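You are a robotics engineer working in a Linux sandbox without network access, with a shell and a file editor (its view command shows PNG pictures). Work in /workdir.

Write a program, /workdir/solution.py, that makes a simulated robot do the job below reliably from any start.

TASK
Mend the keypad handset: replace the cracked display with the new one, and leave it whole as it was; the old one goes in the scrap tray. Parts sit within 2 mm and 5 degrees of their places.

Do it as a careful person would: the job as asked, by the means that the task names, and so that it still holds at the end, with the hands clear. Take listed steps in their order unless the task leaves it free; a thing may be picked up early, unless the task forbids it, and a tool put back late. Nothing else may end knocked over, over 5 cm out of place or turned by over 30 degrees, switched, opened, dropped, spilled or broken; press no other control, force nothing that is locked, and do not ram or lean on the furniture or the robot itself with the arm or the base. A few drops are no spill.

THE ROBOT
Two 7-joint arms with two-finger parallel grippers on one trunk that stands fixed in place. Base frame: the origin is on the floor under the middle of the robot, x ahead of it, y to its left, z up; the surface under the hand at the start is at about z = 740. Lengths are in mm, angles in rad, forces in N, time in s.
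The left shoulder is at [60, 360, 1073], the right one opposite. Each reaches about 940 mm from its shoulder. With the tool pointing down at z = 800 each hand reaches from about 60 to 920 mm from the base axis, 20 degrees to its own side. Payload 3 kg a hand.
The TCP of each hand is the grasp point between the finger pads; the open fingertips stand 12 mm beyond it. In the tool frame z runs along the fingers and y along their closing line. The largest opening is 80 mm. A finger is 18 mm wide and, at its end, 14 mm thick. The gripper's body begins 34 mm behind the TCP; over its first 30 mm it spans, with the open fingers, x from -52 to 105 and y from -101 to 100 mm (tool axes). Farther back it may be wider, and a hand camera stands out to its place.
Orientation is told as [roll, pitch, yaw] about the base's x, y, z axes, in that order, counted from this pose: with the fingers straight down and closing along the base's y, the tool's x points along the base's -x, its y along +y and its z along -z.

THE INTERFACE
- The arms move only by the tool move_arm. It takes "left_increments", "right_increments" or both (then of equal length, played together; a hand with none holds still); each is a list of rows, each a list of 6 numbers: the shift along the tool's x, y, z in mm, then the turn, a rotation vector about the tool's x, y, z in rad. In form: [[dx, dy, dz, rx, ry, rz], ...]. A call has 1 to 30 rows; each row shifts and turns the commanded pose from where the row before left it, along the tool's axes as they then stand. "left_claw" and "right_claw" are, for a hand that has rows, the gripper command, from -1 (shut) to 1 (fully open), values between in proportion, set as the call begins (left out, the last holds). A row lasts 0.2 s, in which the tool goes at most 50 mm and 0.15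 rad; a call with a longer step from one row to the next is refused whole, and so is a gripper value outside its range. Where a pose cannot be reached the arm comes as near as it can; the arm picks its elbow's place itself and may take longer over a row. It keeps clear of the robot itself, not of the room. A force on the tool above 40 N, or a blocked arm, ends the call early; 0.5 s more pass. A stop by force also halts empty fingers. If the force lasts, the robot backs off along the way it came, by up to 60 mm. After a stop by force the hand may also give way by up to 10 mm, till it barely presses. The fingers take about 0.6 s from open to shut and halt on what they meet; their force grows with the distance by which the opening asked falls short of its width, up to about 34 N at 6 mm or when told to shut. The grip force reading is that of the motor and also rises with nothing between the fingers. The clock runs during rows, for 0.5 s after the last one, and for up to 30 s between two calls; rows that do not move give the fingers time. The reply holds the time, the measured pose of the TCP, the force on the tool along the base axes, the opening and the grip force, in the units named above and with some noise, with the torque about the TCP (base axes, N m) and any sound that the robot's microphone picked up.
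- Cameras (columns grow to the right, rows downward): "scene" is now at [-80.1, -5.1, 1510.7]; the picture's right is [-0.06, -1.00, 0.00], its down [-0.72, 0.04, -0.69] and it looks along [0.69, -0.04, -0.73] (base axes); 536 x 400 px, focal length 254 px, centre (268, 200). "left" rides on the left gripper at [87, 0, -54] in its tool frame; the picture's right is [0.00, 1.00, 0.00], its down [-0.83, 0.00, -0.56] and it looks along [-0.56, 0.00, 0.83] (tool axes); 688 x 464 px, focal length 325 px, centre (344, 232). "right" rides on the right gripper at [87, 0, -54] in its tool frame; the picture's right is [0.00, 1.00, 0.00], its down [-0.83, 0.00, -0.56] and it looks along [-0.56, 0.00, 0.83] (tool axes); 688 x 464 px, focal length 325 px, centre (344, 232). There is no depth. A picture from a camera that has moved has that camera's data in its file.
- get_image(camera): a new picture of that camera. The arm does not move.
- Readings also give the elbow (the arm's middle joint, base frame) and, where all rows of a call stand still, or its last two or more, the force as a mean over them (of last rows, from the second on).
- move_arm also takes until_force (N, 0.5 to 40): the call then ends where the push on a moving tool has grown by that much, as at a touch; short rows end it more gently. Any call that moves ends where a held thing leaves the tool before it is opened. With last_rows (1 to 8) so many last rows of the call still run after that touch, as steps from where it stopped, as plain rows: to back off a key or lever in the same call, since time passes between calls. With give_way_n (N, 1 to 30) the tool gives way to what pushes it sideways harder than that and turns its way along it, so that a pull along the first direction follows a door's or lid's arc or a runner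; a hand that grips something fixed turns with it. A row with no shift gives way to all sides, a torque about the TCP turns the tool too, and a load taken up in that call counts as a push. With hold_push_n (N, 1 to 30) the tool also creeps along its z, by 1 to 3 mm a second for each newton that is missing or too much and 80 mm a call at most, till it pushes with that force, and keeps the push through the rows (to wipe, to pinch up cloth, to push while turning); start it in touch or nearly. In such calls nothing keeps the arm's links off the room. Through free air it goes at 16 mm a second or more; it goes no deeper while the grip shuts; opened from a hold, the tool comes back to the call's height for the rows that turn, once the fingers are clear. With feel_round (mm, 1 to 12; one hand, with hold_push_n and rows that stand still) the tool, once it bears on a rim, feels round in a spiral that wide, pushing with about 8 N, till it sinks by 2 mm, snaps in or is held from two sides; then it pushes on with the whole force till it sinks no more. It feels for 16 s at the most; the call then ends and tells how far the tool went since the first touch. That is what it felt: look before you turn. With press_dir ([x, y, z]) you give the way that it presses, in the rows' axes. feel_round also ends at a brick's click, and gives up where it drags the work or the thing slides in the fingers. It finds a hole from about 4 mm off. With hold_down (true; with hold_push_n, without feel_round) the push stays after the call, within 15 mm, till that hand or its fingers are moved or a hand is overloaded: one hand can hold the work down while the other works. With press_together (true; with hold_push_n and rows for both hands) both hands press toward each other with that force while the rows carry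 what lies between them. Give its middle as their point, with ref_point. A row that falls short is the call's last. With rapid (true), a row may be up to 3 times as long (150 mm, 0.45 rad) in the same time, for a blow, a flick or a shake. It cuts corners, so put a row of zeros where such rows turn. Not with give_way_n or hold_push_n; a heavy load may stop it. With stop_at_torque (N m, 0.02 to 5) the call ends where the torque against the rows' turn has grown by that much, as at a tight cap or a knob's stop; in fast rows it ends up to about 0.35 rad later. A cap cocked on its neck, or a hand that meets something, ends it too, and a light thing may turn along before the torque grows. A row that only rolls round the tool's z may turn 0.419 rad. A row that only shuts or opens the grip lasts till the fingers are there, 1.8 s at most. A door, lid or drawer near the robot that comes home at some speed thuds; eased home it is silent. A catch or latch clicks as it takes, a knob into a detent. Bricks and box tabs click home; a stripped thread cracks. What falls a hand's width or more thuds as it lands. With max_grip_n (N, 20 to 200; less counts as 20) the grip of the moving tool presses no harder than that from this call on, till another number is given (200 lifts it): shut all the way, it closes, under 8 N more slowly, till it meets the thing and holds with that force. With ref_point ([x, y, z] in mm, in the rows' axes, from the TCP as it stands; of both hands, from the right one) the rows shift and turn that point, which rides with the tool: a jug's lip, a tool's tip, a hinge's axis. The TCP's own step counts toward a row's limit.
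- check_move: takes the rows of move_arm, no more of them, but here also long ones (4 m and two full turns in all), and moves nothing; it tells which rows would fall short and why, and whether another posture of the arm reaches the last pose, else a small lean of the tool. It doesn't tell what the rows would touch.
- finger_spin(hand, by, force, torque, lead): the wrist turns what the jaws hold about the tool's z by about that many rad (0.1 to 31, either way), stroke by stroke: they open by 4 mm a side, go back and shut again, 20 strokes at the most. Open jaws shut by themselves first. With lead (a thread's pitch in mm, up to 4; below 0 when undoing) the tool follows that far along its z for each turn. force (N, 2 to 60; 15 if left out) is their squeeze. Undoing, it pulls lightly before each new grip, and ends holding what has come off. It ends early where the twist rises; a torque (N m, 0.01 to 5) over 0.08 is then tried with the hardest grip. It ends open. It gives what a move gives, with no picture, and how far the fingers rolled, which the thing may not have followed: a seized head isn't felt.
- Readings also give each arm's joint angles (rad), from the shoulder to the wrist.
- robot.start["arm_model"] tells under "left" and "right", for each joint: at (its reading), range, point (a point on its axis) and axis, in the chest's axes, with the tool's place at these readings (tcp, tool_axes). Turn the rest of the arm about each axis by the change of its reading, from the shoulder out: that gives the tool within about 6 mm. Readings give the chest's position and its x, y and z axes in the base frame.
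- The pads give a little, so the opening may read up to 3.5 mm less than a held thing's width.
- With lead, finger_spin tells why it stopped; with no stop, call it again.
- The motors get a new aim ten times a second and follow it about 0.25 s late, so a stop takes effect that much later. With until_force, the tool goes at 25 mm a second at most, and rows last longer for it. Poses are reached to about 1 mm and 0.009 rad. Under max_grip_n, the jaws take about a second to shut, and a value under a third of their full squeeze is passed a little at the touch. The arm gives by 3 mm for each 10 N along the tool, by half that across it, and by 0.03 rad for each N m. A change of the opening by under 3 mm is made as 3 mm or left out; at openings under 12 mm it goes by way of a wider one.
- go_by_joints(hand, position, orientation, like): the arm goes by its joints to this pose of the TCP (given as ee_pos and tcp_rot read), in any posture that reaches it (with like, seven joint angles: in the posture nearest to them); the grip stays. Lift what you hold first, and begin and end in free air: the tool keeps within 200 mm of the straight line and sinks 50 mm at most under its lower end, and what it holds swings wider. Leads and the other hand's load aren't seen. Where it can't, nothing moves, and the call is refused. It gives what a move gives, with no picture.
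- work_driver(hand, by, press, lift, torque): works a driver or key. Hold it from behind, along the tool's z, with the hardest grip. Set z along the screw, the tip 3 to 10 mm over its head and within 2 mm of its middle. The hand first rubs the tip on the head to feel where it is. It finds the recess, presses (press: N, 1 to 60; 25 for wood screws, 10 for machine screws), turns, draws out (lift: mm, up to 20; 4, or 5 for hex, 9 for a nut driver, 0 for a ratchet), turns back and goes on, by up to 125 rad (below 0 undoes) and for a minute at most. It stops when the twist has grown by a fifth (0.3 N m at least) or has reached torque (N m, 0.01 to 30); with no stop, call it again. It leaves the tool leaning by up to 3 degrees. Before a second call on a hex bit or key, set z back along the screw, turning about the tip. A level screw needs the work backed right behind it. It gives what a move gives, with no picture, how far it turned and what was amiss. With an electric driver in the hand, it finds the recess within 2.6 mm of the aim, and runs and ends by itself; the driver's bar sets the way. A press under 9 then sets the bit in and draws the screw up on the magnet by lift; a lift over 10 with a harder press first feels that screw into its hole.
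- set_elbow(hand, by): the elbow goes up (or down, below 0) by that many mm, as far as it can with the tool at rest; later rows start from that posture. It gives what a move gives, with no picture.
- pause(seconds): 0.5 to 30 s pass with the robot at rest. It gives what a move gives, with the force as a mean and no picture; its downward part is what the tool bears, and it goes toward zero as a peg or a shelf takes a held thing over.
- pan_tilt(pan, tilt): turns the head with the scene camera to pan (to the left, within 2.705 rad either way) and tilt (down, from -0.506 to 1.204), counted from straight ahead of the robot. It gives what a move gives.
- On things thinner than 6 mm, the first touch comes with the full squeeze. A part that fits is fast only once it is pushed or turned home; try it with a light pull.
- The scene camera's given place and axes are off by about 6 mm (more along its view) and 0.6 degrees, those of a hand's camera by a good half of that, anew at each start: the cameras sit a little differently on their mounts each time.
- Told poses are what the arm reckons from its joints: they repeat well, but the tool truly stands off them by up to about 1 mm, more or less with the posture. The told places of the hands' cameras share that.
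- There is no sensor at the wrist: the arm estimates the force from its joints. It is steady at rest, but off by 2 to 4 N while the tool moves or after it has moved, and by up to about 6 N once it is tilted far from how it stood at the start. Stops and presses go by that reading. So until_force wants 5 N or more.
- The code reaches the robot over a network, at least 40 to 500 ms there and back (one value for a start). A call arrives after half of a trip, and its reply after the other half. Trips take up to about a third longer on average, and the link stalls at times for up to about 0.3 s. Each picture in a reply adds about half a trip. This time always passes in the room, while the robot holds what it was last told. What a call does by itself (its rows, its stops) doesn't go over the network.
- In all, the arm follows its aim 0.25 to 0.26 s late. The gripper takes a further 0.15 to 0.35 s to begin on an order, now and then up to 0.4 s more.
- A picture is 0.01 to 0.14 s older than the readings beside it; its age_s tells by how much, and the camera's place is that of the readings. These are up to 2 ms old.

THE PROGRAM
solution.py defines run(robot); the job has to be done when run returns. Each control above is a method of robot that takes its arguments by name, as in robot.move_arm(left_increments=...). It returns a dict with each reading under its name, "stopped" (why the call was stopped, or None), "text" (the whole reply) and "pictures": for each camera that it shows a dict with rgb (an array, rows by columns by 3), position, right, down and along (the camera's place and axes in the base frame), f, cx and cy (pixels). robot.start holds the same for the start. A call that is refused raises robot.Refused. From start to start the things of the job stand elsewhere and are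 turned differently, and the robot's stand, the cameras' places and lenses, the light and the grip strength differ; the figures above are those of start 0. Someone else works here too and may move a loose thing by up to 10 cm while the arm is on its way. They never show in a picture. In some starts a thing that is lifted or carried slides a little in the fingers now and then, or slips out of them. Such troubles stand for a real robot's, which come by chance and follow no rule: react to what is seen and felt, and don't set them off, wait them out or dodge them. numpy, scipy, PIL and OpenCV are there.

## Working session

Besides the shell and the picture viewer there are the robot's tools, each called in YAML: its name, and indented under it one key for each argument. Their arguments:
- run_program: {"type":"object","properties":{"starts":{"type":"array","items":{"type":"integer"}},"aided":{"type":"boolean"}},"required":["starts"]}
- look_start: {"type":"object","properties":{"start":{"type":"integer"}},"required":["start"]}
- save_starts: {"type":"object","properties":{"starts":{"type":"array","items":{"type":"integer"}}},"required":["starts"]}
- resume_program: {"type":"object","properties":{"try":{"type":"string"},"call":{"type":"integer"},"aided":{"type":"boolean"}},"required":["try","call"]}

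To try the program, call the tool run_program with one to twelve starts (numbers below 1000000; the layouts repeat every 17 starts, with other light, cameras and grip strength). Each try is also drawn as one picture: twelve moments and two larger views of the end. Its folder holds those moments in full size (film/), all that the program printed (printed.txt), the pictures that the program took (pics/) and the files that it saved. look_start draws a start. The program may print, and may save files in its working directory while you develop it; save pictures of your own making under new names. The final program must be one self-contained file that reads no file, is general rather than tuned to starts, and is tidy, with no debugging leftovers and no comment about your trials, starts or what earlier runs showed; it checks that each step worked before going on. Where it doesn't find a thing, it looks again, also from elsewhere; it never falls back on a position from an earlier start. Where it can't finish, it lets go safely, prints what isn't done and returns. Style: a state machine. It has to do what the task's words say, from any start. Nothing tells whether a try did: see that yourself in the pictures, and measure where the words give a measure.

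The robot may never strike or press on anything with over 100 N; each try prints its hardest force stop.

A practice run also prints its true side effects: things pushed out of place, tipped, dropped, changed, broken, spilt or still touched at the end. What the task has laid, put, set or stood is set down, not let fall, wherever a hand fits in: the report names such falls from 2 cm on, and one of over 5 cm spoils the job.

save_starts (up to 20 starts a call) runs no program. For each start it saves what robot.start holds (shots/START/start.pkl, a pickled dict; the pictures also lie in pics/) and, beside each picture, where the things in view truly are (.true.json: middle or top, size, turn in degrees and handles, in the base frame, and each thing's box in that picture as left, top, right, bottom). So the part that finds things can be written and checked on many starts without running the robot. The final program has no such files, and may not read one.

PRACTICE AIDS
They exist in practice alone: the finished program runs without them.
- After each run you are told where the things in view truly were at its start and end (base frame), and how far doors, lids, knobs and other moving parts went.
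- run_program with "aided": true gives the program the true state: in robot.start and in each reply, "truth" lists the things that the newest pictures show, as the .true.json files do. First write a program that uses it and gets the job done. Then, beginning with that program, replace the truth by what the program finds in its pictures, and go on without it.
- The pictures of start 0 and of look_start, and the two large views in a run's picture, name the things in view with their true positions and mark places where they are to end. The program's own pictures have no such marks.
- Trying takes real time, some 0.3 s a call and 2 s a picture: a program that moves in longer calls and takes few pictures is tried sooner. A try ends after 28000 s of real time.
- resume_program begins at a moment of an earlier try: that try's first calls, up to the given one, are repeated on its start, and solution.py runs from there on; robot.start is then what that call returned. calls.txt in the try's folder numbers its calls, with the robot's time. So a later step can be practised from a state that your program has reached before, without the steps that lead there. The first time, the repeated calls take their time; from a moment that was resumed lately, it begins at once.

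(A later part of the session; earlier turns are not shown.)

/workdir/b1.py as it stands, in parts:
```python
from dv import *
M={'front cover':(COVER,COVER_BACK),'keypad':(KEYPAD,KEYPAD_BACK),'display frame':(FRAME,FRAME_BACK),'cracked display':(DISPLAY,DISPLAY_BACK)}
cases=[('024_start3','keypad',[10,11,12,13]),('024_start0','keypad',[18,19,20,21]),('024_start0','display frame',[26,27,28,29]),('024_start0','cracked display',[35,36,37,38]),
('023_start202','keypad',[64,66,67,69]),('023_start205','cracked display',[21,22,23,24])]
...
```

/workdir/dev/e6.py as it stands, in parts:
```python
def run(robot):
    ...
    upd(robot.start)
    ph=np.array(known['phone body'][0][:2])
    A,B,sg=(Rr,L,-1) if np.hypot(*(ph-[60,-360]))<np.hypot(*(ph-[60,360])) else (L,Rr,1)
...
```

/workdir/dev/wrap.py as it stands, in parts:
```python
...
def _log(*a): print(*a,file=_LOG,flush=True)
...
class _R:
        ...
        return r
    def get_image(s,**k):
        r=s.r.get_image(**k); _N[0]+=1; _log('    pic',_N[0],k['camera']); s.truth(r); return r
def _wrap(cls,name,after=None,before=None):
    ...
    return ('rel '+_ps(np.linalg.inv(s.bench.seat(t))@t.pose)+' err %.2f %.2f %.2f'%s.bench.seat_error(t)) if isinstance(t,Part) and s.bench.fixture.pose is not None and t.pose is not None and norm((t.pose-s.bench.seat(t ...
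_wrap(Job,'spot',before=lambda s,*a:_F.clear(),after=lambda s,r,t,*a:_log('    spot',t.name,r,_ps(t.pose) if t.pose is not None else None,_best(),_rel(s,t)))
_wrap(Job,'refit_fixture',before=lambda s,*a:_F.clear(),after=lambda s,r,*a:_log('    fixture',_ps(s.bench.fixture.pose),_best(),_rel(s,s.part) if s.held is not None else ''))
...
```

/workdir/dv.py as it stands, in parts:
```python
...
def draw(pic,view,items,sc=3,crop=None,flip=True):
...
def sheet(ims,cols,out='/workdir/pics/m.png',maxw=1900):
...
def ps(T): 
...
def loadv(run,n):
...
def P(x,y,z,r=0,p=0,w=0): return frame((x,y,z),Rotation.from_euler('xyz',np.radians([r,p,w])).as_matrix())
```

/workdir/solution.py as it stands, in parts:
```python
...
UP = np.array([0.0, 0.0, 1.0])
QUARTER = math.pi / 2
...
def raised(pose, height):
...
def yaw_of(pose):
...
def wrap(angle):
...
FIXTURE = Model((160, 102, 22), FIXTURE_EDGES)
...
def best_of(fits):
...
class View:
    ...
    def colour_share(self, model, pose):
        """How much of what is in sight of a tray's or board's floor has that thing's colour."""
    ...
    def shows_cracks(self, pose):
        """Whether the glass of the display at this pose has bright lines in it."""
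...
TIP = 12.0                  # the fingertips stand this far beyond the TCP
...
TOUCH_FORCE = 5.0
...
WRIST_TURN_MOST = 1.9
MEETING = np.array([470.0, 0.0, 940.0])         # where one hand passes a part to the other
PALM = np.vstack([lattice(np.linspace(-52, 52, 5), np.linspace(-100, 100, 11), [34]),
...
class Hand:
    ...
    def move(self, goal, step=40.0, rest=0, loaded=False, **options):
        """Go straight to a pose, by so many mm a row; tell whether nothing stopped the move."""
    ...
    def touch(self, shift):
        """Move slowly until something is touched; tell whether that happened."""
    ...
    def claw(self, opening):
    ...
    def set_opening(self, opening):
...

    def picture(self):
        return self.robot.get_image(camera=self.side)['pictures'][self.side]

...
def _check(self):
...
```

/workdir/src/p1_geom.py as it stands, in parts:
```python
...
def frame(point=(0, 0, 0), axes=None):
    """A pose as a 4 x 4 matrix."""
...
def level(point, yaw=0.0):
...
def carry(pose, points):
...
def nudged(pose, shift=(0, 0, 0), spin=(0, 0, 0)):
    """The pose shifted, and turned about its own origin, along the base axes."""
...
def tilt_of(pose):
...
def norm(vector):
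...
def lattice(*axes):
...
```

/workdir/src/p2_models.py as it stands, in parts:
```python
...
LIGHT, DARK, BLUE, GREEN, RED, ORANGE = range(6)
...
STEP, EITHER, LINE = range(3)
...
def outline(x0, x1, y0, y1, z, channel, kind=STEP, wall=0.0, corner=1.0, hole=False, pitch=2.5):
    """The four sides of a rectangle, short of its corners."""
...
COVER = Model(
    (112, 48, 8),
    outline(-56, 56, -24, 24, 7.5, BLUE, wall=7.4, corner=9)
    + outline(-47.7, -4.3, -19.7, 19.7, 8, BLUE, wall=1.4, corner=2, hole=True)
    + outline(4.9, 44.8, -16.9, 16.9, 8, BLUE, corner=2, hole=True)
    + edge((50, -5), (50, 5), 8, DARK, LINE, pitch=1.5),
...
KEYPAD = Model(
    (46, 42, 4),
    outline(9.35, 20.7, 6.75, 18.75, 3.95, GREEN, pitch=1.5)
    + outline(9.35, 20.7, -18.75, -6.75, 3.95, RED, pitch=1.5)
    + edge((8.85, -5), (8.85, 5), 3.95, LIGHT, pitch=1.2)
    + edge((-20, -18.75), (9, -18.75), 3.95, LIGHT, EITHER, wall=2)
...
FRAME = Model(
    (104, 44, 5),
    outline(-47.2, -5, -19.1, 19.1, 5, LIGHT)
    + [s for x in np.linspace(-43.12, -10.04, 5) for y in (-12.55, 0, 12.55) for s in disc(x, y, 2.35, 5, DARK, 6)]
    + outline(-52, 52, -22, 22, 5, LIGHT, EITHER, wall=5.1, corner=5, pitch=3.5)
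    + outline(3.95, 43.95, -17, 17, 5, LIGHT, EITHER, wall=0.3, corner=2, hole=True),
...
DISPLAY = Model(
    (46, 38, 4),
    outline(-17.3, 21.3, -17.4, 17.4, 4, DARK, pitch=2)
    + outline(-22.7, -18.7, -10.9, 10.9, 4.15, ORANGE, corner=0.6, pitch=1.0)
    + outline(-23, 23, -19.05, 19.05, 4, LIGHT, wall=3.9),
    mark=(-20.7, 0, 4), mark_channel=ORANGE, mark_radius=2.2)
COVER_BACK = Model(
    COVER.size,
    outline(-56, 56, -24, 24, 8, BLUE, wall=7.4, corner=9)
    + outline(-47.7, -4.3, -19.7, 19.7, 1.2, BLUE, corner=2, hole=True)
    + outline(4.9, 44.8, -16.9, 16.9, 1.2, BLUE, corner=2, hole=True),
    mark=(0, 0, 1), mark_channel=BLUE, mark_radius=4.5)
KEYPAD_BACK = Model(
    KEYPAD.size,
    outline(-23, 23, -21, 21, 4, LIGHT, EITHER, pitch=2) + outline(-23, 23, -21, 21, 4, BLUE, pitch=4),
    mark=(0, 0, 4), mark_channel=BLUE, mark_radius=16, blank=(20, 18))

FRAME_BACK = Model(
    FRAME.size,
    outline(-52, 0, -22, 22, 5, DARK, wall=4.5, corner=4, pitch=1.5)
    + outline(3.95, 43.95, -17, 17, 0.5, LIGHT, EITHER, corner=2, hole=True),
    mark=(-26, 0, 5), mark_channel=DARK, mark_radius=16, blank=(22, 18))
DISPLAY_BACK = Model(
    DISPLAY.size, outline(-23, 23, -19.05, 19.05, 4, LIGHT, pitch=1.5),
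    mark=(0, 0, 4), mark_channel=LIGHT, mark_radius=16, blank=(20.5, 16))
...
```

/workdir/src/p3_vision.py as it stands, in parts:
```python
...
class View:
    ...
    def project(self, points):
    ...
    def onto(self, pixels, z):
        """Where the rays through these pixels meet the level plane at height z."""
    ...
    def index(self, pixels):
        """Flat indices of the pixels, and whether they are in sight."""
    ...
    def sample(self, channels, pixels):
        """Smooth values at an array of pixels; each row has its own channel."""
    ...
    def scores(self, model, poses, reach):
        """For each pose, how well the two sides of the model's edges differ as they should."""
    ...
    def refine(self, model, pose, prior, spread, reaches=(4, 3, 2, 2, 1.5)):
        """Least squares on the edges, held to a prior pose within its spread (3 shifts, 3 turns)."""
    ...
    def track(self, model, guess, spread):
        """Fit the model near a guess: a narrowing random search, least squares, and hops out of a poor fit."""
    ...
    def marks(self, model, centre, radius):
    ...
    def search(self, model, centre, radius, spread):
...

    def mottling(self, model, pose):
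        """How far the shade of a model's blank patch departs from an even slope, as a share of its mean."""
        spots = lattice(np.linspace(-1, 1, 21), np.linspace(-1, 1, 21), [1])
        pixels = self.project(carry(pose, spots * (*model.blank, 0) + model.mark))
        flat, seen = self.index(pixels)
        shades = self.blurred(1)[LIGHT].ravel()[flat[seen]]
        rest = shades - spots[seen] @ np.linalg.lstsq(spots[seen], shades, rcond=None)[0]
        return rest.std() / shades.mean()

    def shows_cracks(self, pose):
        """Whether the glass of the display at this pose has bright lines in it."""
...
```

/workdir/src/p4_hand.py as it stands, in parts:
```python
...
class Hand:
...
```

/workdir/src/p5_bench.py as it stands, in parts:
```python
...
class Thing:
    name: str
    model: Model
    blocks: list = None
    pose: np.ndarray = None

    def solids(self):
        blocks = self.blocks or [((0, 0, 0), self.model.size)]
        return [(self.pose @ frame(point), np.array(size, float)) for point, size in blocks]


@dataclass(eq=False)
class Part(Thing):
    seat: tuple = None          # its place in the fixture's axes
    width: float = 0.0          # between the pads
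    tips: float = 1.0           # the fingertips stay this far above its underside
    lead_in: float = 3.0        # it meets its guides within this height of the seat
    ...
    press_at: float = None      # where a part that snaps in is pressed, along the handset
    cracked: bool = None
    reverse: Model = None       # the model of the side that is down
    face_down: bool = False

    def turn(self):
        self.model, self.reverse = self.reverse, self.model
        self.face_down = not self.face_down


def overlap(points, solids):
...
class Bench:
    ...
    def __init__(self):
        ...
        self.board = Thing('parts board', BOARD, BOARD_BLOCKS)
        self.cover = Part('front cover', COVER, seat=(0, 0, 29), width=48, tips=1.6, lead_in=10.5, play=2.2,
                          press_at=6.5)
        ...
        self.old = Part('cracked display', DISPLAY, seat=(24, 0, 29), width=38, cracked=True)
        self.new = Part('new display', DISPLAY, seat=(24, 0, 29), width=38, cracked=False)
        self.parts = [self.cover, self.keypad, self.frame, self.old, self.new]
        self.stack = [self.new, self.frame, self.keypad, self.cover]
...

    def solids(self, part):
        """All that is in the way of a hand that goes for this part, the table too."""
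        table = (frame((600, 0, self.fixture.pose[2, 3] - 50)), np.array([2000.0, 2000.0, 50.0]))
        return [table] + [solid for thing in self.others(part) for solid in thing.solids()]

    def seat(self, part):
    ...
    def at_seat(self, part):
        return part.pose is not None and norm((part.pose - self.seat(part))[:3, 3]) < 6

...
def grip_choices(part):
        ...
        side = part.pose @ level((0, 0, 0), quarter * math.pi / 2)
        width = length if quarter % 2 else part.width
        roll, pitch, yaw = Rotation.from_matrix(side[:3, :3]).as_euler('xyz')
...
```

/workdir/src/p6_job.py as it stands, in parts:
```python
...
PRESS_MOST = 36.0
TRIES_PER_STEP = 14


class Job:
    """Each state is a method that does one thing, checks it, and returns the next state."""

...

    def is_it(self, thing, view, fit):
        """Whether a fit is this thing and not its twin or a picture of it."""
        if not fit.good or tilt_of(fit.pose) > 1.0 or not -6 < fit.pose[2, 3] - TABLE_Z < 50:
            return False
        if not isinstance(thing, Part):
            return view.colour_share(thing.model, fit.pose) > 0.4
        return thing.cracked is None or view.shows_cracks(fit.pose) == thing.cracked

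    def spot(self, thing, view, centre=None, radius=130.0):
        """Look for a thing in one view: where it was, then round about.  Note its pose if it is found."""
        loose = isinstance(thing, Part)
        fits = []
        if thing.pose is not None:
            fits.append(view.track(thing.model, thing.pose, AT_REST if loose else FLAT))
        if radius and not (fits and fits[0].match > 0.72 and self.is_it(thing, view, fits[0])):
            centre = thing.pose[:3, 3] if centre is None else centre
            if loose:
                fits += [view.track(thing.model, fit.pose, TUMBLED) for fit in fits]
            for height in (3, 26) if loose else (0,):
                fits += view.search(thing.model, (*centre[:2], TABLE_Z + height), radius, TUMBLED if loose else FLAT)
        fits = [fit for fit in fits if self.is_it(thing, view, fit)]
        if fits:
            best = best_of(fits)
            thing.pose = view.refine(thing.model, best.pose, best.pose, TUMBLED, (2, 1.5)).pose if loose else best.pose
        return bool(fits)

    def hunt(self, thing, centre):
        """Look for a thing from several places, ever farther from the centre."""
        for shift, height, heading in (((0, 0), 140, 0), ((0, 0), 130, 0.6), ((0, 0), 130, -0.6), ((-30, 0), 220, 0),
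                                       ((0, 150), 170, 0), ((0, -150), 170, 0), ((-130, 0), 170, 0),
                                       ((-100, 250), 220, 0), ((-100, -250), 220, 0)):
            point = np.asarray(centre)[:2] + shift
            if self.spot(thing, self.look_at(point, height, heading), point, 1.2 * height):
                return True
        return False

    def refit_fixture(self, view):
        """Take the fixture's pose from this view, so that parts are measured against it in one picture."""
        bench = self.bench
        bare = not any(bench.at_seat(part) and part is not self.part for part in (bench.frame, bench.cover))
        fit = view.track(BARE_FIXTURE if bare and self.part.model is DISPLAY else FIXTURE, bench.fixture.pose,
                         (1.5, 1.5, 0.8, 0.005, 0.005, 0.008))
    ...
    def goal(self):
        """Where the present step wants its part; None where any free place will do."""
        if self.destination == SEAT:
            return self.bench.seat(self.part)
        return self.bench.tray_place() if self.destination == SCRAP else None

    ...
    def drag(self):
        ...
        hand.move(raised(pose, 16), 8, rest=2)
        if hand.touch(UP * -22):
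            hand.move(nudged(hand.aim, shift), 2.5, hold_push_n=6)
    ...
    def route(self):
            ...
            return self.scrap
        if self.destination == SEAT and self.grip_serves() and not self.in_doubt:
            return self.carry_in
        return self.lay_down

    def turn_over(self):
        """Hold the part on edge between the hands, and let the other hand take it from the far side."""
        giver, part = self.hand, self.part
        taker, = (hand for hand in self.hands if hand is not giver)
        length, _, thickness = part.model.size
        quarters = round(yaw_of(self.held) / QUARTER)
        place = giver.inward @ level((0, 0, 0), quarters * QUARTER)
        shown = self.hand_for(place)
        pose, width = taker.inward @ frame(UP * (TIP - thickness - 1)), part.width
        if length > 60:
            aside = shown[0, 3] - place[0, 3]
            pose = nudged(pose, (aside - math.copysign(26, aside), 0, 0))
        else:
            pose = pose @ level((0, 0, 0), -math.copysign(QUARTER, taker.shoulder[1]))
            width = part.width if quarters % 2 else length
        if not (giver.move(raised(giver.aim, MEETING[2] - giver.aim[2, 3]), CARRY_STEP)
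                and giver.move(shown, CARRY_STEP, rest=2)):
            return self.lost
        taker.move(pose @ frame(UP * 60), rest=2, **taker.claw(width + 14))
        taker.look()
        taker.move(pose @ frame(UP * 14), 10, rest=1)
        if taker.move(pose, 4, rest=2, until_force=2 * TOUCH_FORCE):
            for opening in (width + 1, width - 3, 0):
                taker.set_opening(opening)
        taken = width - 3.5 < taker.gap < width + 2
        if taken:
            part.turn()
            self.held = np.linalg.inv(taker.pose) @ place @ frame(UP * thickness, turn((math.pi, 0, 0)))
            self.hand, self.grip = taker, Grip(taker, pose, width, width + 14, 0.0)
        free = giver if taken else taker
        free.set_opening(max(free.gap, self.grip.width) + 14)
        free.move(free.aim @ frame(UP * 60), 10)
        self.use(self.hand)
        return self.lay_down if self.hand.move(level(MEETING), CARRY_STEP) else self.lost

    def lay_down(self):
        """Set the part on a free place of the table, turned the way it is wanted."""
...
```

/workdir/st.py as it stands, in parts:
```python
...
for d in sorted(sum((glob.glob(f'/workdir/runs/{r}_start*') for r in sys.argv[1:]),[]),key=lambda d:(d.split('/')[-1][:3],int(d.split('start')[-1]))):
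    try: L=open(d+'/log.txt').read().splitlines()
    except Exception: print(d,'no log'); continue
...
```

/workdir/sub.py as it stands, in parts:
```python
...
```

```bash
cd /workdir; python - <<'E'
from sub import sub
sub('p2', """    KEYPAD.size,
    outline(-23, 23, -21, 21, 4, LIGHT, EITHER, pitch=2) + outline(-23, 23, -21, 21, 4, BLUE, pitch=4),
""", """    KEYPAD.size, outline(-23, 23, -21, 21, 4, LIGHT, EITHER, pitch=1.5),
""")
from dv import *
ims=[]
for n in (26,27,28):
    pic,v,t=loadv('024_start0',n)
    T=P(498.3,63.1,740,0,0,0)
    f=v.track(FRAME_BACK,T,AT_REST); print(f.match,f.merit,ps(f.pose))
    mk=v.marks(FRAME_BACK,np.array([518,48,743.]),130); print(len(mk), np.linalg.norm(mk[:,:2]-[472,63],axis=1).min())
    ims.append(draw(pic,v,[(FRAME_BACK,f.pose)],3 if n==26 else 6,'auto'))
sheet(ims,3)
E
```

```text
0.8042878250626828 0.7148899466901337 [ 498.45   63.18  740.81 |   0.06   0.11    0.01]
400 1.420231846917782
0.9870174828963948 0.8456283035959093 [ 496.89   63.20  739.99 |   0.04   4.06    0.09]
400 9.31130731336378
0.8481012658227852 0.8043706219436709 [ 498.46   63.61  740.68 |   0.96  -0.24    0.06]
400 79.19333450453125
```

View /workdir/pics/m.png

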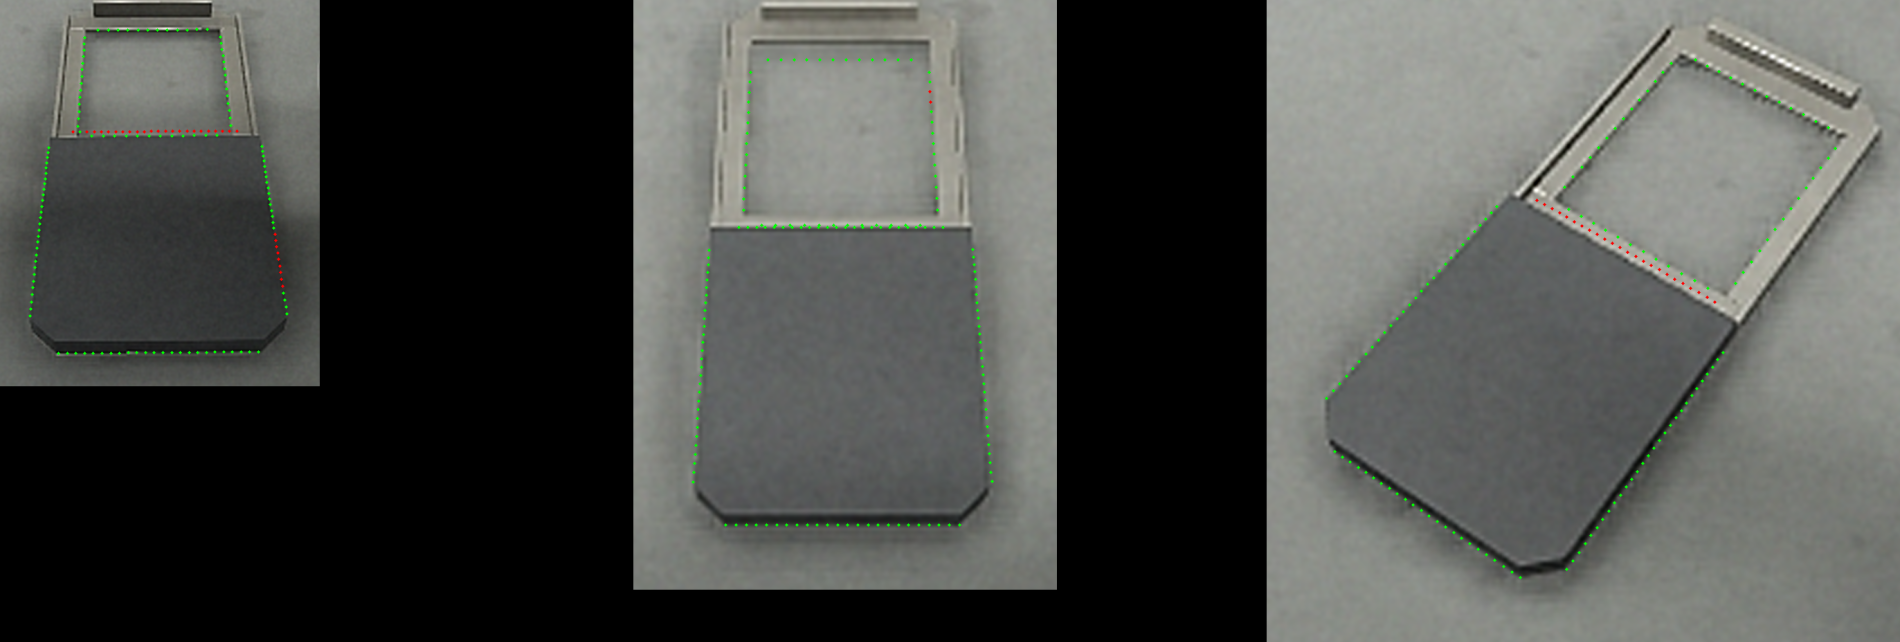

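```bash
cd /workdir; python - <<'E'
from sub import sub
sub('p2', "outline(-52, 0, -22, 22, 5, DARK", "outline(-52, -2, -22, 22, 5, DARK")
sub('p2', "mark=(-26, 0, 5), mark_channel=DARK, mark_radius=16, blank=(22, 18))", "mark=(-27, 0, 5), mark_channel=DARK, mark_radius=16, blank=(21, 18))")
sub('p3', "strength > 0.8 * cv2.dilate", "strength > 0.94 * cv2.dilate")
E
python b1.py | cut -c1-170; nproc
```

```text
024_start3 keypad 10 FACE    BACK m0.91 q0.87 d1 p0.055 | m0.91 q0.87 d1 p0.055 [ 499.66   13.11  739.74 |  -0.10  -0.14 -164.24] 0.5s
024_start3 keypad 11 FACE    BACK m0.97 q0.91 d2 p0.011 | m0.97 q0.91 d2 p0.011 [ 500.66   14.08  738.18 |  -0.26   0.55 -164.30] 0.5s
024_start3 keypad 12 FACE    BACK m0.99 q0.96 d1 p0.015 | m0.99 q0.96 d1 p0.015 [ 499.40   14.87  738.65 |   0.02   0.57 -164.35] 0.5s
024_start3 keypad 13 FACE    BACK m0.99 q0.95 d3 p0.009 | m0.99 q0.95 d3 p0.009 [ 501.56   14.24  737.30 |   0.00  -0.45   15.58] 0.5s
024_start0 keypad 18 FACE    BACK m0.79 q0.71 d1 p0.042 | m0.79 q0.71 d1 p0.042 [ 649.61 -235.08  739.62 |  -0.20   1.54  -15.45] 0.5s
024_start0 keypad 19 FACE    BACK m0.96 q0.92 d1 p0.012 | m0.96 q0.92 d1 p0.012 [ 649.28 -234.59  737.82 |  -0.28  -0.31  -15.50] 0.5s
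024_start0 keypad 20 FACE    BACK m0.96 q0.93 d1 p0.017 | m0.96 q0.93 d1 p0.017 [ 649.30 -234.63  738.24 |   0.56   0.11  164.30] 0.5s
024_start0 keypad 21 FACE    BACK m0.99 q0.95 d1 p0.008 | m0.99 q0.95 d1 p0.008 [ 649.61 -234.55  736.62 |  -0.46   0.19  -15.58] 0.4s
024_start0 display frame 26 FACE    BACK m0.93 q0.76 d0 p0.084 | m0.93 q0.76 d0 p0.084 [ 498.39   63.18  740.92 |  -0.05   0.13    0.03] 0.6s
024_start0 display frame 27 FACE    BACK m0.66 q0.57 d143 p0.070 | m0.60 q0.43 d177 p0.200 [ 615.81  143.66  746.71 |   5.24  20.63    8.22] 0.5s
024_start0 display frame 28 FACE    BACK m0.58 q0.52 d180 p0.688 [ 617.86  -71.88  757.56 |   1.34   0.45    1.68] 0.6s
024_start0 display frame 29 FACE    BACK m0.57 q0.51 d202 p0.607 [ 610.01 -104.64  739.26 |  10.35   8.94  -79.94] 0.6s
024_start0 cracked display 35 FACE    BACK m0.99 q0.93 d1 p0.024 | m0.99 q0.93 d1 p0.024 [ 529.16  169.75  738.78 |  -0.05  -0.20  165.11] 0.6s
024_start0 cracked display 36 FACE    BACK m1.00 q0.97 d0 p0.003 | m1.00 q0.97 d0 p0.003 [ 527.96  170.11  738.88 |  -0.24  -0.30  -15.15] 0.6s
024_start0 cracked display 37 FACE m0.55 q0.46 d120 p0.000   BACK m1.00 q0.98 d1 p0.006 | m1.00 q0.98 d1 p0.006 [ 528.51  169.55  738.30 |   0.28   0.11  164.81] 0.6s
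024_start0 cracked display 38 FACE m0.59 q0.50 d123 p0.000   BACK m1.00 q0.98 d1 p0.004 | m1.00 q0.98 d1 p0.004 [ 528.61  170.05  737.11 |  -0.52  -0.24  -15.32] 0.6s
023_start202 keypad 64 FACE    BACK m1.00 q0.96 d0 p0.021 | m1.00 q0.96 d0 p0.021 [ 641.19  -89.27  738.59 |   0.47  -1.52   11.53] 0.5s
023_start202 keypad 66 FACE    BACK m1.00 q0.98 d0 p0.022 | m1.00 q0.98 d0 p0.022 [ 641.36  -89.14  739.65 |  -1.02   0.15 -168.44] 0.5s
023_start202 keypad 67 FACE    BACK m1.00 q0.98 d1 p0.010 | m1.00 q0.98 d1 p0.010 [ 641.63  -89.19  737.01 |   0.33  -0.44   11.60] 0.5s
023_start202 keypad 69 FACE    BACK m0.95 q0.92 d0 p0.012 | m0.95 q0.92 d0 p0.012 [ 640.59  -88.91  739.49 |  -0.16  -0.10   11.43] 0.5s
023_start205 cracked display 21 FACE    BACK m1.00 q0.93 d2 p0.011 | m1.00 q0.93 d2 p0.011 [ 598.56  210.68  742.36 |   0.06   0.12 -163.77] 0.6s
023_start205 cracked display 22 FACE    BACK m1.00 q0.93 d3 p0.015 | m1.00 q0.93 d3 p0.015 [ 599.86  211.04  741.08 |  -0.23   0.70 -163.57] 0.6s
023_start205 cracked display 23 FACE    BACK m1.00 q0.96 d1 p0.009 | m1.00 q0.96 d1 p0.009 [ 598.01  210.72  742.54 |  -0.52   0.17   16.29] 0.5s
023_start205 cracked display 24 FACE m0.56 q0.50 d72 p0.000   BACK m0.99 q0.95 d2 p0.010 | m0.99 q0.95 d2 p0.010 [ 598.55  210.56  743.49 |  -0.15   0.26 -163.68] 0.5s
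2
```

```bash
cd /workdir; python - <<'E'
from dv import *
for n in (27,28,29):
    pic,v,t=loadv('024_start0',n)
    T=P(498.3,63.1,740,0,0,0)
    mk=v.marks(FRAME_BACK,np.array([518,48,743.]),130); d=np.linalg.norm(mk[:,:2]-[471.3,63],axis=1); print(len(mk), d.min(), mk[d.argmin()], d.argmin())
    print(v.scores(FRAME_BACK,np.array([T,nudged(T,mk[d.argmin()]*[1,1,0]-[471.3,63,0])]),2.2))
E
```

```text
239 12.191492960748725 [481.33675883  69.92069165 748.        ] 126
[0.467035 0.133988]
281 7.843597424424456 [475.31993421  69.73514287 748.        ] 194
[0.4703634  0.09611823]
260 9.753424837433426 [478.10468705  69.98752676 748.        ] 205
[0.5243183  0.14635792]
```

```bash
cd /workdir; python - <<'E'
from sub import sub
sub('p2', "mark_radius=16, blank=(21, 18))", "mark_radius=16, grain=2.0, blank=(21, 18))")
sub('p3', "strength > 0.94 * cv2.dilate", "strength > 0.8 * cv2.dilate")
E
python b1.py | cut -c1-170 | grep frame
cat > b2.py <<'E'
# false positives: search for each model with the true part masked out
from dv import *
import random,collections
random.seed(int(sys.argv[1]))
M={'front cover':(COVER,COVER_BACK),'keypad':(KEYPAD,KEYPAD_BACK),'display frame':(FRAME,FRAME_BACK),'cracked display':(DISPLAY,DISPLAY_BACK)}
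files=[f for f in glob.glob('runs/023_*/v*.pkl')]
random.shuffle(files); k=0
for f in files:
    run=pathlib.Path(f).parent; n=int(f[-7:-4]); pic,v,t=loadv(run,n)
    if v.camera[2,3]<900 or v.camera[2,3]>1030 or 'phone body' not in t or 'front cover' not in t: continue
    k+=1
    if k>int(sys.argv[2]): break
    c=v.onto(np.array([344,232.]),743); fx=level((*t['phone body'][0][:2],740),math.radians(t['phone body'][1]))
    solids=[(frame((600,0,690)),np.array([2000,2000,50.]))]+[(fx@frame(p),np.array(s,float)) for p,s in FIXTURE_BLOCKS]
    for name,ms in M.items():
        for m in ms:
            fits=[x for h in (3,26) for x in v.search(m,(c[0],c[1],740+h),170,TUMBLED)]
            fits=[x for x in fits if tilt_of(x.pose)<1 and -6<x.pose[2,3]-740<50]
            seen=set()
            for x in sorted(fits,key=lambda x:-x.merit):
                near=min(((norm((x.pose[:3,3]-np.array(tt[0]))[:2]),nm) for nm,tt in t.items() if nm not in('phone body',)))
                own=[nm for nm in ([name,'new display'] if name=='cracked display' else [name]) if nm in t and norm((x.pose[:3,3]-np.array(t[nm][0]))[:2])<12 and (t[nm][2]>90)==(m is ms[1])]
                key=tuple(np.round(x.pose[:2,3]/15))
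                if key in seen: continue
                seen.add(key)
                ov=overlap(carry(x.pose,lattice((-.5,0,.5),(-.5,0,.5),[0])*m.size),solids)
                print('TRUE ' if own else 'FALSE',name.split()[-1],'back' if m is ms[1] else 'face',run.name,n,'m %.2f q %.2f p %.3f ov %.1f tilt %.2f'%(x.match,x.merit,v.mottling(m,x.pose) if m.blank else 0,ov,tilt_of(x.pose)),near[1].replace(' ','_'),'%.0f'%near[0],x.pose[:3,3].round(),flush=True)
E
(timeout 500 python b2.py 1 45 > fp1.txt &  timeout 500 python b2.py 2 45 > fp2.txt; wait); cat fp1.txt fp2.txt | awk '{print $1,$2,$3}' | sort | uniq -c
```

```text
024_start0 display frame 26 FACE    BACK m0.86 q0.79 d1 p0.084 | m0.86 q0.78 d1 p0.084 [ 498.68   63.20  741.13 |   0.07  -0.61    0.01] 0.5s
024_start0 display frame 27 FACE    BACK   0.4s
024_start0 display frame 28 FACE    BACK m0.92 q0.87 d0 p0.023 | m0.96 q0.82 d0 p0.022 [ 498.11   62.83  742.88 |  -0.78  -0.93   -0.22] 0.7s
024_start0 display frame 29 FACE    BACK m0.99 q0.91 d2 p0.009 | m0.99 q0.90 d2 p0.009 [ 496.31   63.43  744.15 |   0.09   0.57    0.12] 0.6s
     50 FALSE cover back
      4 FALSE cover face
    259 FALSE display back
     59 FALSE display face
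    299 FALSE frame back
     55 FALSE frame face
    238 FALSE keypad back
     36 FALSE keypad face
     47 TRUE cover face
      3 TRUE display back
     78 TRUE display face
     65 TRUE frame face
     65 TRUE keypad face
```

```bash
cd /workdir; cat > b3.py <<'E'
import numpy as np,collections
R=[l.split() for f in ('fp1.txt','fp2.txt') for l in open(f)]
def g(r,k): return float(r[r.index(k,5)+1])
for part in ('cover','keypad','frame','display'):
  for side in ('face','back'):
    for tf in ('TRUE','FALSE'):
        rs=[r for r in R if r[:3]==[tf,part,side]]
        ok=[r for r in rs if g(r,'ov')<5.5 and g(r,'p')<0.12]
        ms=sorted(round(g(r,'m'),2) for r in ok)
        print(part,side,tf,len(rs),len(ok),ms[:8] if tf=='TRUE' else ms[-10:])
        if tf=='TRUE': print('   rejected',[(g(r,'m'),g(r,'ov')) for r in rs if r not in ok])
        if tf=='FALSE':
            for r in sorted(ok,key=lambda r:-g(r,'m'))[:4]: print('      ',' '.join(r[3:]))
E
python b3.py
```

```text
cover face TRUE 47 46 [0.55, 0.56, 0.56, 0.62, 0.74, 0.76, 0.8, 0.83]
   rejected [(0.56, 5.6)]
cover face FALSE 4 4 [0.56, 0.56, 0.56, 0.63]
       023_start202 65 m 0.63 q 0.43 p 0.000 ov 2.1 tilt 0.02 front_cover 51 [ 725. -238. 739.]
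       023_start206 1 m 0.56 q 0.47 p 0.000 ov -0.1 tilt 0.02 keypad 27 [661. -35. 769.]
       023_start208 1 m 0.56 q 0.47 p 0.000 ov -0.3 tilt 0.02 keypad 26 [612. -85. 769.]
       023_start202 69 m 0.56 q 0.51 p 0.000 ov 2.9 tilt 0.02 front_cover 51 [ 725. -237. 738.]
cover back TRUE 0 0 []
   rejected []
cover back FALSE 50 47 [0.76, 0.76, 0.76, 0.76, 0.77, 0.78, 0.78, 0.78, 0.8, 0.9]
       023_start202 69 m 0.90 q 0.70 p 0.000 ov 2.2 tilt 0.03 front_cover 5 [ 781. -237. 740.]
       023_start202 64 m 0.80 q 0.70 p 0.000 ov -3.7 tilt 0.01 front_cover 2 [ 777. -238. 744.]
       023_start200 47 m 0.78 q 0.65 p 0.000 ov -3.2 tilt 0.01 front_cover 2 [547. 24. 744.]
       023_start203 46 m 0.78 q 0.65 p 0.000 ov -4.3 tilt 0.00 front_cover 3 [662. -85. 744.]
keypad face TRUE 65 64 [0.57, 0.59, 0.59, 0.59, 0.6, 0.64, 0.67, 0.68]
   rejected [(0.8, 6.9)]
keypad face FALSE 36 16 [0.6, 0.61, 0.63, 0.63, 0.64, 0.66, 0.67, 0.68, 0.68, 0.71]
       023_start200 10 m 0.71 q 0.58 p 0.000 ov -10.1 tilt 0.21 keypad 17 [601. 93. 758.]
       023_start206 1 m 0.68 q 0.55 p 0.000 ov 4.1 tilt 0.16 cracked_display 5 [738. -30. 740.]
       023_start207 24 m 0.68 q 0.57 p 0.000 ov -8.4 tilt 0.23 keypad 14 [546. -24. 754.]
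       023_start202 60 m 0.67 q 0.53 p 0.000 ov -8.4 tilt 0.28 keypad 12 [588. -87. 756.]
keypad back TRUE 0 0 []
   rejected []
keypad back FALSE 238 8 [0.63, 0.92, 0.96, 0.99, 1.0, 1.0, 1.0, 1.0]
       023_start205 23 m 1.00 q 0.92 p 0.008 ov 4.2 tilt 0.11 cracked_display 3 [600. 209. 739.]
       023_start205 25 m 1.00 q 0.96 p 0.009 ov 3.5 tilt 0.08 cracked_display 6 [601. 208. 739.]
       023_start203 61 m 1.00 q 0.85 p 0.116 ov 4.5 tilt 0.18 keypad 18 [741. 64. 741.]
       023_start205 23 m 1.00 q 0.92 p 0.008 ov 4.2 tilt 0.11 cracked_display 3 [600. 209. 739.]
frame face TRUE 65 60 [0.56, 0.57, 0.57, 0.58, 0.58, 0.62, 0.65, 0.65]
   rejected [(0.64, 8.5), (0.64, 7.2), (0.56, 22.3), (0.65, 5.7), (0.65, 16.0)]
frame face FALSE 55 50 [0.71, 0.71, 0.72, 0.73, 0.73, 0.73, 0.73, 0.75, 0.75, 0.75]
       023_start209 66 m 0.75 q 0.55 p 0.000 ov 0.2 tilt 0.01 display_frame 53 [661. 15. 769.]
       023_start201 10 m 0.75 q 0.60 p 0.000 ov 2.4 tilt 0.01 display_frame 51 [713. -86. 767.]
       023_start209 66 m 0.75 q 0.55 p 0.000 ov 0.2 tilt 0.01 display_frame 53 [661. 15. 769.]
       023_start204 57 m 0.73 q 0.62 p 0.000 ov 1.0 tilt 0.01 display_frame 52 [612. -85. 768.]
frame back TRUE 0 0 []
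   rejected []
frame back FALSE 299 11 [0.56, 0.57, 0.57, 0.57, 0.57, 0.61, 0.64, 0.65, 0.65, 0.71]
       023_start205 38 m 0.71 q 0.50 p 0.052 ov -8.1 tilt 0.29 cracked_display 56 [569. 163. 764.]
       023_start205 35 m 0.65 q 0.51 p 0.040 ov -27.5 tilt 0.25 cracked_display 91 [548. 134. 773.]
       023_start205 35 m 0.65 q 0.51 p 0.040 ov -27.5 tilt 0.25 cracked_display 91 [548. 134. 773.]
       023_start205 38 m 0.64 q 0.50 p 0.074 ov -7.4 tilt 0.28 cracked_display 60 [558. 165. 763.]
display face TRUE 78 72 [0.55, 0.57, 0.57, 0.57, 0.57, 0.58, 0.6, 0.6]
   rejected [(0.6, 9.2), (0.61, 6.4), (0.63, 5.5), (0.6, 7.1), (0.92, 6.0), (0.6, 9.2)]
display face FALSE 59 32 [0.61, 0.61, 0.62, 0.62, 0.63, 0.63, 0.66, 0.68, 0.69, 0.72]
       023_start206 20 m 0.72 q 0.59 p 0.000 ov 5.3 tilt 0.12 cracked_display 32 [770. -37. 744.]
       023_start202 18 m 0.69 q 0.43 p 0.000 ov 4.4 tilt 0.13 cracked_display 39 [749. -92. 766.]
       023_start202 5 m 0.68 q 0.47 p 0.000 ov 1.9 tilt 0.02 display_frame 28 [769. -57. 739.]
       023_start202 67 m 0.66 q 0.55 p 0.000 ov 2.6 tilt 0.17 display_frame 21 [743. -85. 771.]
display back TRUE 3 3 [1.0, 1.0, 1.0]
   rejected []
display back FALSE 259 104 [1.0, 1.0, 1.0, 1.0, 1.0, 1.0, 1.0, 1.0, 1.0, 1.0]
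       023_start201 63 m 1.00 q 0.95 p 0.088 ov 0.8 tilt 0.05 display_frame 26 [738. -87. 769.]
       023_start206 15 m 1.00 q 0.96 p 0.110 ov 3.3 tilt 0.09 display_frame 25 [689. -34. 768.]
       023_start204 57 m 1.00 q 0.96 p 0.101 ov 0.9 tilt 0.04 display_frame 25 [639. -85. 769.]
       023_start209 66 m 1.00 q 0.96 p 0.084 ov -0.2 tilt 0.06 display_frame 27 [687. 16. 771.]
```

```bash
cd /workdir; python - <<'E'
from sub import sub
s=open('/workdir/src/p3_vision.py').read()
a=s.index("    def mottling"); b=s.index("    def shows_cracks")
s=s[:a]+'''    def mottling(self, model, pose):
        """How much the shade changes from spot to spot within a model's blank patch, as a share of its mean."""
        spots = lattice(np.linspace(-1, 1, 21), np.linspace(-1, 1, 21), [0]) * (*model.blank, 0) + model.mark
        shades = self.sample(LIGHT, self.project(carry(pose, spots)).reshape(21, 21, 2))
        return np.std(np.gradient(shades)) / (shades.mean() + 0.2)

'''+s[b:]
open('/workdir/src/p3_vision.py','w').write(s)
E
python b1.py | awk '{print $1,$2,$3,$4,$5,$6,$7,$8,$9,$10,$11}' | grep -o "[a-z]* [0-9]* FACE\|p0[.0-9]*" | tr '\n' ' '
cat > b4.py <<'E'
from dv import *
import re
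out=[]
for run in sorted(glob.glob('runs/02[23]_*'))[int(sys.argv[1])::2]:
    n=0
    for l in open(run+'/log.txt'):
        if l.startswith('    pic'): n=int(l.split()[1])
        m=re.match(r'    spot (front cover|keypad|display frame|cracked display|new display) True \[(.*?)\]',l)
        if not m or n==0: continue
        name=m[1]
        if name!='front cover' and n%5: continue
        T=P(*[float(x) for x in m[2].replace('|','').split()])
        try: pic,v,t=loadv(pathlib.Path(run),n)
        except FileNotFoundError: continue
        f,b={'front cover':(COVER,COVER_BACK),'keypad':(KEYPAD,KEYPAD_BACK),'display frame':(FRAME,FRAME_BACK)}.get(name,(DISPLAY,DISPLAY_BACK))
        A=v.refine(f,T,T,AT_REST,(2,1.5)); B=v.track(b,T,TUMBLED)
        print(name.split()[-1],run[5:],n,'%.2f %.2f %.2f %.2f %.3f'%(A.match,A.merit,B.match,B.merit,v.mottling(b,B.pose) if b.blank else 0),'z %.0f cam %.0f'%(T[2,3],v.camera[2,3]),flush=True)
E
(timeout 550 python b4.py 0 > c1.txt & timeout 550 python b4.py 1 > c2.txt; wait); echo; cat c1.txt c2.txt | grep -c cover;  cat c1.txt c2.txt | grep cover | awk '{print $5-$7,$0}' | sort -g | head -8; for p in keypad frame display; do cat c1.txt c2.txt | grep ^$p | awk '$6>0.7' | sort -g -k8 | head -3; done
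```

```text
keypad 10 FACE p0.012 keypad 11 FACE p0.008 keypad 12 FACE p0.008 keypad 13 FACE p0.007 keypad 18 FACE p0.013 keypad 19 FACE p0.008 keypad 20 FACE p0.008 keypad 21 FACE p0.007 frame 26 FACE p0.015 frame 27 FACE frame 28 FACE p0.009 frame 29 FACE p0.008 display 35 FACE p0.009 display 36 FACE p0.003 display 37 FACE p0.000 display 38 FACE p0.000 keypad 64 FACE p0.010 keypad 66 FACE p0.010 keypad 67 FACE p0.008 keypad 69 FACE p0.009 display 21 FACE p0.006 display 22 FACE p0.006 display 23 FACE p0.004 display 24 FACE p0.000 
171
0.18 cover 022_start146 1 0.90 0.77 0.75 0.59 0.000 z 771 cam 923
0.2 cover 023_start203 90 0.84 0.79 0.73 0.59 0.000 z 745 cam 930
0.2 cover 023_start208 9 0.94 0.85 0.73 0.65 0.000 z 760 cam 928
0.21 cover 022_start148 1 0.91 0.74 0.65 0.53 0.000 z 769 cam 919
0.21 cover 023_start202 1 0.88 0.80 0.75 0.59 0.000 z 769 cam 926
0.22 cover 023_start202 29 0.79 0.66 0.48 0.44 0.000 z 740 cam 825
0.22 cover 023_start203 1 0.91 0.77 0.68 0.55 0.000 z 770 cam 921
0.23 cover 022_start151 1 0.93 0.82 0.77 0.59 0.000 z 770 cam 929
keypad 022_start146 40 0.89 0.83 0.85 0.80 0.053 z 740 cam 934
keypad 023_start209 10 0.96 0.89 0.87 0.79 0.058 z 745 cam 935
keypad 022_start149 40 0.90 0.87 0.85 0.80 0.076 z 740 cam 935
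frame 023_start206 20 0.99 0.88 0.72 0.64 0.102 z 770 cam 936
display 023_start209 40 0.99 0.96 1.00 0.92 0.071 z 745 cam 929
display 023_start205 45 0.55 0.46 0.71 0.63 0.078 z 744 cam 922
display 023_start202 50 0.94 0.88 0.99 0.90 0.088 z 769 cam 870
```

```bash
cd /workdir; python - <<'E'
from sub import sub
import re
sub('p5', """    pose: np.ndarray = None

    def solids(self):
""", """    pose: np.ndarray = None
    back: Model = None

    def __post_init__(self):
        self.sides = [model for model in (self.model, self.back) if model]

    @property
    def face_down(self):
        return self.model is self.back

    def solids(self):
""")
sub('p5', """    cracked: bool = None
    reverse: Model = None       # the model of the side that is down
    face_down: bool = False

    def turn(self):
        self.model, self.reverse = self.reverse, self.model
        self.face_down = not self.face_down

""", """    cracked: bool = None

""")
sub('p5', """    width: float = 0.0          # between the pads
""", "")
sub('p5', """    name: str
    model: Model
""", """    name: str
    model: Model                # of the side that is up
""")
s=open('/workdir/src/p5_bench.py').read()
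a=s.index("        self.cover = Part("); b=s.index("        self.parts = [")
s=s[:a]+'''        self.cover = Part('front cover', COVER, back=COVER_BACK, seat=(0, 0, 29),
                          tips=1.6, lead_in=10.5, play=2.2, press_at=6.5)
        self.keypad = Part('keypad', KEYPAD, back=KEYPAD_BACK, seat=(-26, 0, 34), tips=1.7, lead_in=2.5, play=1.5)
        self.frame = Part('display frame', FRAME, back=FRAME_BACK, seat=(0, 0, 29),
                          tips=1.3, lead_in=5.5, play=2.0, press_at=0.0)
        self.old = Part('cracked display', DISPLAY, back=DISPLAY_BACK, seat=(24, 0, 29), cracked=True)
        self.new = Part('new display', DISPLAY, back=DISPLAY_BACK, seat=(24, 0, 29), cracked=False)
'''+s[b:]
s=s.replace("else part.width","else part.model.width")
s=s.replace("return part.pose is not None and norm((part.pose - self.seat(part))[:3, 3]) < 6","return part.pose is not None and not part.face_down and norm((part.pose - self.seat(part))[:3, 3]) < 6")
open('/workdir/src/p5_bench.py','w').write(s)
sub('p5', """    def solids(self, part):
        \"\"\"All that is in the way of a hand that goes for this part, the table too.\"\"\"
        table = (frame((600, 0, self.fixture.pose[2, 3] - 50)), np.array([2000.0, 2000.0, 50.0]))
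        return [table] + [solid for thing in self.others(part) for solid in thing.solids()]
""", """    def table(self):
        return frame((600, 0, self.fixture.pose[2, 3] - 50)), np.array([2000.0, 2000.0, 50.0])

    def solids(self, part):
        \"\"\"All that is in the way of a hand that goes for this part, the table too.\"\"\"
        return [self.table()] + [solid for thing in self.others(part) for solid in thing.solids()]

    def sinks_in(self, model, pose):
        \"\"\"Whether a part at this pose would lie deep within the table or the fixture.\"\"\"
        underside = carry(pose, lattice((-0.5, 0, 0.5), (-0.5, 0, 0.5), [0]) * model.size)
        return self.fixture.pose is not None and overlap(underside, [self.table()] + self.fixture.solids()) > 8
""")

s=open('/workdir/src/p6_job.py').read()
a=s.index("    def is_it("); b=s.index("    def refit_fixture")
s=s[:a]+'''    def is_it(self, thing, view, fit):
        """Whether a fit is this thing and not its twin, a picture of it, or a chance likeness."""
        if not fit.good or tilt_of(fit.pose) > 1.0 or not -6 < fit.pose[2, 3] - TABLE_Z < 50:
            return False
        if not isinstance(thing, Part):
            return view.colour_share(thing.model, fit.pose) > 0.4
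        if self.bench.sinks_in(fit.model, fit.pose):
            return False
        if fit.model.blank:
            return (fit.match > SURE and view.mottling(fit.model, fit.pose) < 0.028
                    and all(gaps(fit.pose[:3, 3], other) > 0 for other in self.bench.parts if other is not thing))
        return thing.cracked is None or view.shows_cracks(fit.pose) == thing.cracked

    def spot(self, thing, view, centre=None, radius=130.0, least=0.0):
        """Look for a thing in one view: where it was, then round about and either way up.  Note how it lies."""
        loose = isinstance(thing, Part)
        fits = []
        if thing.pose is not None:
            fits.append(view.track(thing.model, thing.pose, AT_REST if loose else FLAT))
        if not (fits and fits[0].match > SURE and self.is_it(thing, view, fits[0])):
            centre = thing.pose[:3, 3] if centre is None else centre
            if loose:
                fits += [view.track(thing.model, fit.pose, TUMBLED) for fit in fits]
            for model, height in itertools.product(thing.sides, (3, 26) if loose else (0,)):
                fits += view.search(model, (*centre[:2], TABLE_Z + height), radius, TUMBLED if loose else FLAT)
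        fits = [fit for fit in fits if fit.match > least and self.is_it(thing, view, fit)]
        if fits:
            best = best_of(fits)
            thing.model = best.model
            thing.pose = view.refine(best.model, best.pose, best.pose, TUMBLED, (2, 1.5)).pose if loose else best.pose
        return bool(fits)

    def hunt(self, thing, centre):
        """Look for a thing from ever farther round the centre; take a doubtful fit only after the nearest looks."""
        for least, looks in ((SURE, LOOKS[:4]), (0.0, LOOKS)):
            for shift, height, heading in looks:
                point = np.asarray(centre)[:2] + shift
                if self.spot(thing, self.look_at(point, height, heading), point, 1.2 * height, least):
                    return True
        return False

'''+s[b:]
s=s.replace('''TRIES_PER_STEP = 14
''','''TRIES_PER_STEP = 14
SURE = 0.72                 # a fit that matches this well needs no second opinion
LOOKS = [((0, 0), 140, 0), ((0, 0), 130, 0.6), ((0, 0), 130, -0.6), ((-30, 0), 220, 0),     # shift, height, heading
         ((0, 150), 170, 0), ((0, -150), 170, 0), ((-130, 0), 170, 0), ((-100, 250), 220, 0), ((-100, -250), 220, 0)]
''')
a=s.index("    def turn_over("); b=s.index("    def lay_down")
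s=s[:a]+'''    def turn_over(self):
        """Hold a part that lay face down on edge between the hands, and take it from its face with the other hand."""
        giver, part = self.hand, self.part
        taker, = (hand for hand in self.hands if hand is not giver)
        length, width, thickness = part.model.size
        quarters = round(yaw_of(self.held) / QUARTER)
        place = giver.inward @ level((0, 0, 0), quarters * QUARTER)
        shown = self.hand_for(place)
        pose = taker.inward @ frame(UP * (TIP - thickness - 1))
        if length > 60:
            aside = shown[0, 3] - place[0, 3]
            pose = nudged(pose, (aside - math.copysign(26, aside), 0, 0))
        else:
            pose = pose @ level((0, 0, 0), -math.copysign(QUARTER, taker.shoulder[1]))
            width = width if quarters % 2 else length
        if not (giver.move(raised(giver.aim, MEETING[2] - giver.aim[2, 3]), CARRY_STEP)
                and giver.move(shown, CARRY_STEP, rest=2)):
            return self.lost
        if taker.take(pose, width):
            part.model = part.sides[0]
            self.held = np.linalg.inv(taker.pose) @ place @ frame(UP * thickness, turn((math.pi, 0, 0)))
            self.hand, self.grip = taker, Grip(taker, pose, width, width + 14, 0.0)
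        free = giver if self.hand is taker else taker
        free.set_opening(max(free.gap, width) + 14)
        free.move(free.aim @ frame(UP * 60), 10)
        self.use(self.hand)
        free.raise_elbow()
        if not self.hand.move(level(MEETING), CARRY_STEP):
            return self.lost
        self.hand.raise_elbow()
        return self.lay_down

'''+s[b:]
open('/workdir/src/p6_job.py','w').write(s)
sub('p6', """        if self.destination == SEAT:
            return self.bench.seat(self.part)
""", """        if self.destination == SEAT and not self.part.face_down:
            return self.bench.seat(self.part)
""")
sub('p6', """        if self.destination == SEAT and self.grip_serves() and not self.in_doubt:
""", """        if self.destination == SEAT and self.part.face_down:
            return self.turn_over
        if self.destination == SEAT and self.grip_serves() and not self.in_doubt:
""")
sub('p6', "hand.touch(UP * -22)", "hand.touch(UP * -26)")
sub('p6', "BARE_FIXTURE if bare and self.part.model is DISPLAY else FIXTURE", "BARE_FIXTURE if bare and self.part.model is DISPLAY else FIXTURE")
sub('p4', """    def picture(self):
""", """    def take(self, pose, width):
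        \"\"\"Come in along the fingers and shut them on a thing that the other hand holds; tell whether it is held.\"\"\"
        self.move(pose @ frame(UP * 60), **self.claw(width + 14))
        self.move(pose @ frame(UP * 14), 10, rest=1)
        if self.move(pose, 4, rest=2, until_force=2 * TOUCH_FORCE):
            for opening in (width + 1, width - 3, 0):
                self.set_opening(opening)
        return width - 3.5 < self.gap < width + 2

    def raise_elbow(self):
        self.reading = self.robot.set_elbow(hand=self.side, by=150)

    def picture(self):
""")
sub('p4', "MEETING = np.array([470.0, 0.0, 940.0]) ", "MEETING = np.array([470.0, 50.0, 930.0])")
sub('/workdir/dev/wrap.py', """    def get_image(s,**k):
""", """    def set_elbow(s,**k):
        r=s.r.set_elbow(**k); _log('      mv elbow',k,r[k['hand']+'_elbow'],r[k['hand']+'_ee_pos'],r['stopped'],r['text'][:100].replace(chr(10),' ')); return r
    def get_image(s,**k):
""")
sub('/workdir/dev/wrap.py', "_log('    spot',t.name,r,", "_log('    spot',t.name+(' BACK' if t.face_down else ''),r,")
E
cat > dev/flip.py <<'E'

# experiment: each part is secretly turned face down once, the first time it is lifted
_route=Job.route; _check=Job.check; _FL=set(); _SECRET=[0]
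def _r2(self):
    if self.part.name not in _FL:
        _FL.add(self.part.name); self.see_held(); p=self.part; sides=p.sides
        p.sides=sides[::-1]; nxt=self.turn_over(); p.sides=sides; _SECRET[0]=1
        return nxt
    return _route(self)
def _c2(self):
    if _SECRET[0]:
        _SECRET[0]=0; self.part.model=self.part.sides[0]; self.part.pose=level(self.part.pose[:3,3]*[1,1,0]+[15,-20,740]); self.tries=1
        return self.find
    return _check(self)
Job.route=_r2; Job.check=_c2
E
cat st.py; cat src/p*.py dev/wrap.py dev/flip.py > solution.py; python -m py_compile solution.py
```

```text
# short summary of runs: python st.py 012
import sys,glob,re
for d in sorted(sum((glob.glob(f'/workdir/runs/{r}_start*') for r in sys.argv[1:]),[]),key=lambda d:(d.split('/')[-1][:3],int(d.split('start')[-1]))):
    try: L=open(d+'/log.txt').read().splitlines()
    except Exception: print(d,'no log'); continue
    out=[]; last=None
    ab=dict(survey='',measure_fixture='',next_step='',find='f',choose_grip='c',grasp='G',route='',lay_down='T',scrap='S',carry_in='',line_up='l',lower_in='v',press='P',lost='!LOST',check='',judge='',finish=' DONE',give_up=' GIVEUP')
    for l in L:
        if l.startswith('STATE'):
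            cur=l; w=l.split(); key=re.sub(r' tries.*','',' '.join(w[2:]))
            if key!=last and w[1]!='finish':
                out.append(' | '+{'front':'cov','keypad':'key','display':'frm','cracked':'old','new':'new'}.get(w[2],w[2])+':'); last=key
            out.append(ab.get(w[1],'<'+w[1]+'>'))
        elif 'spot' in l and ' False' in l: out.append('?')
        elif '      mv' in l and l.split()[2]=='24' and '{' not in l and 'lower_in' in cur: out.append('r')
        elif 'Traceback' in l: out.append(' CRASH')
    t=[re.search(r' t ([\d.]+)',l).group(1) for l in L if '      mv' in l and 'FUZZ' not in l]
    print(d.split('/')[-1],'t',t[-1] if t else 0,''.join(out))
```

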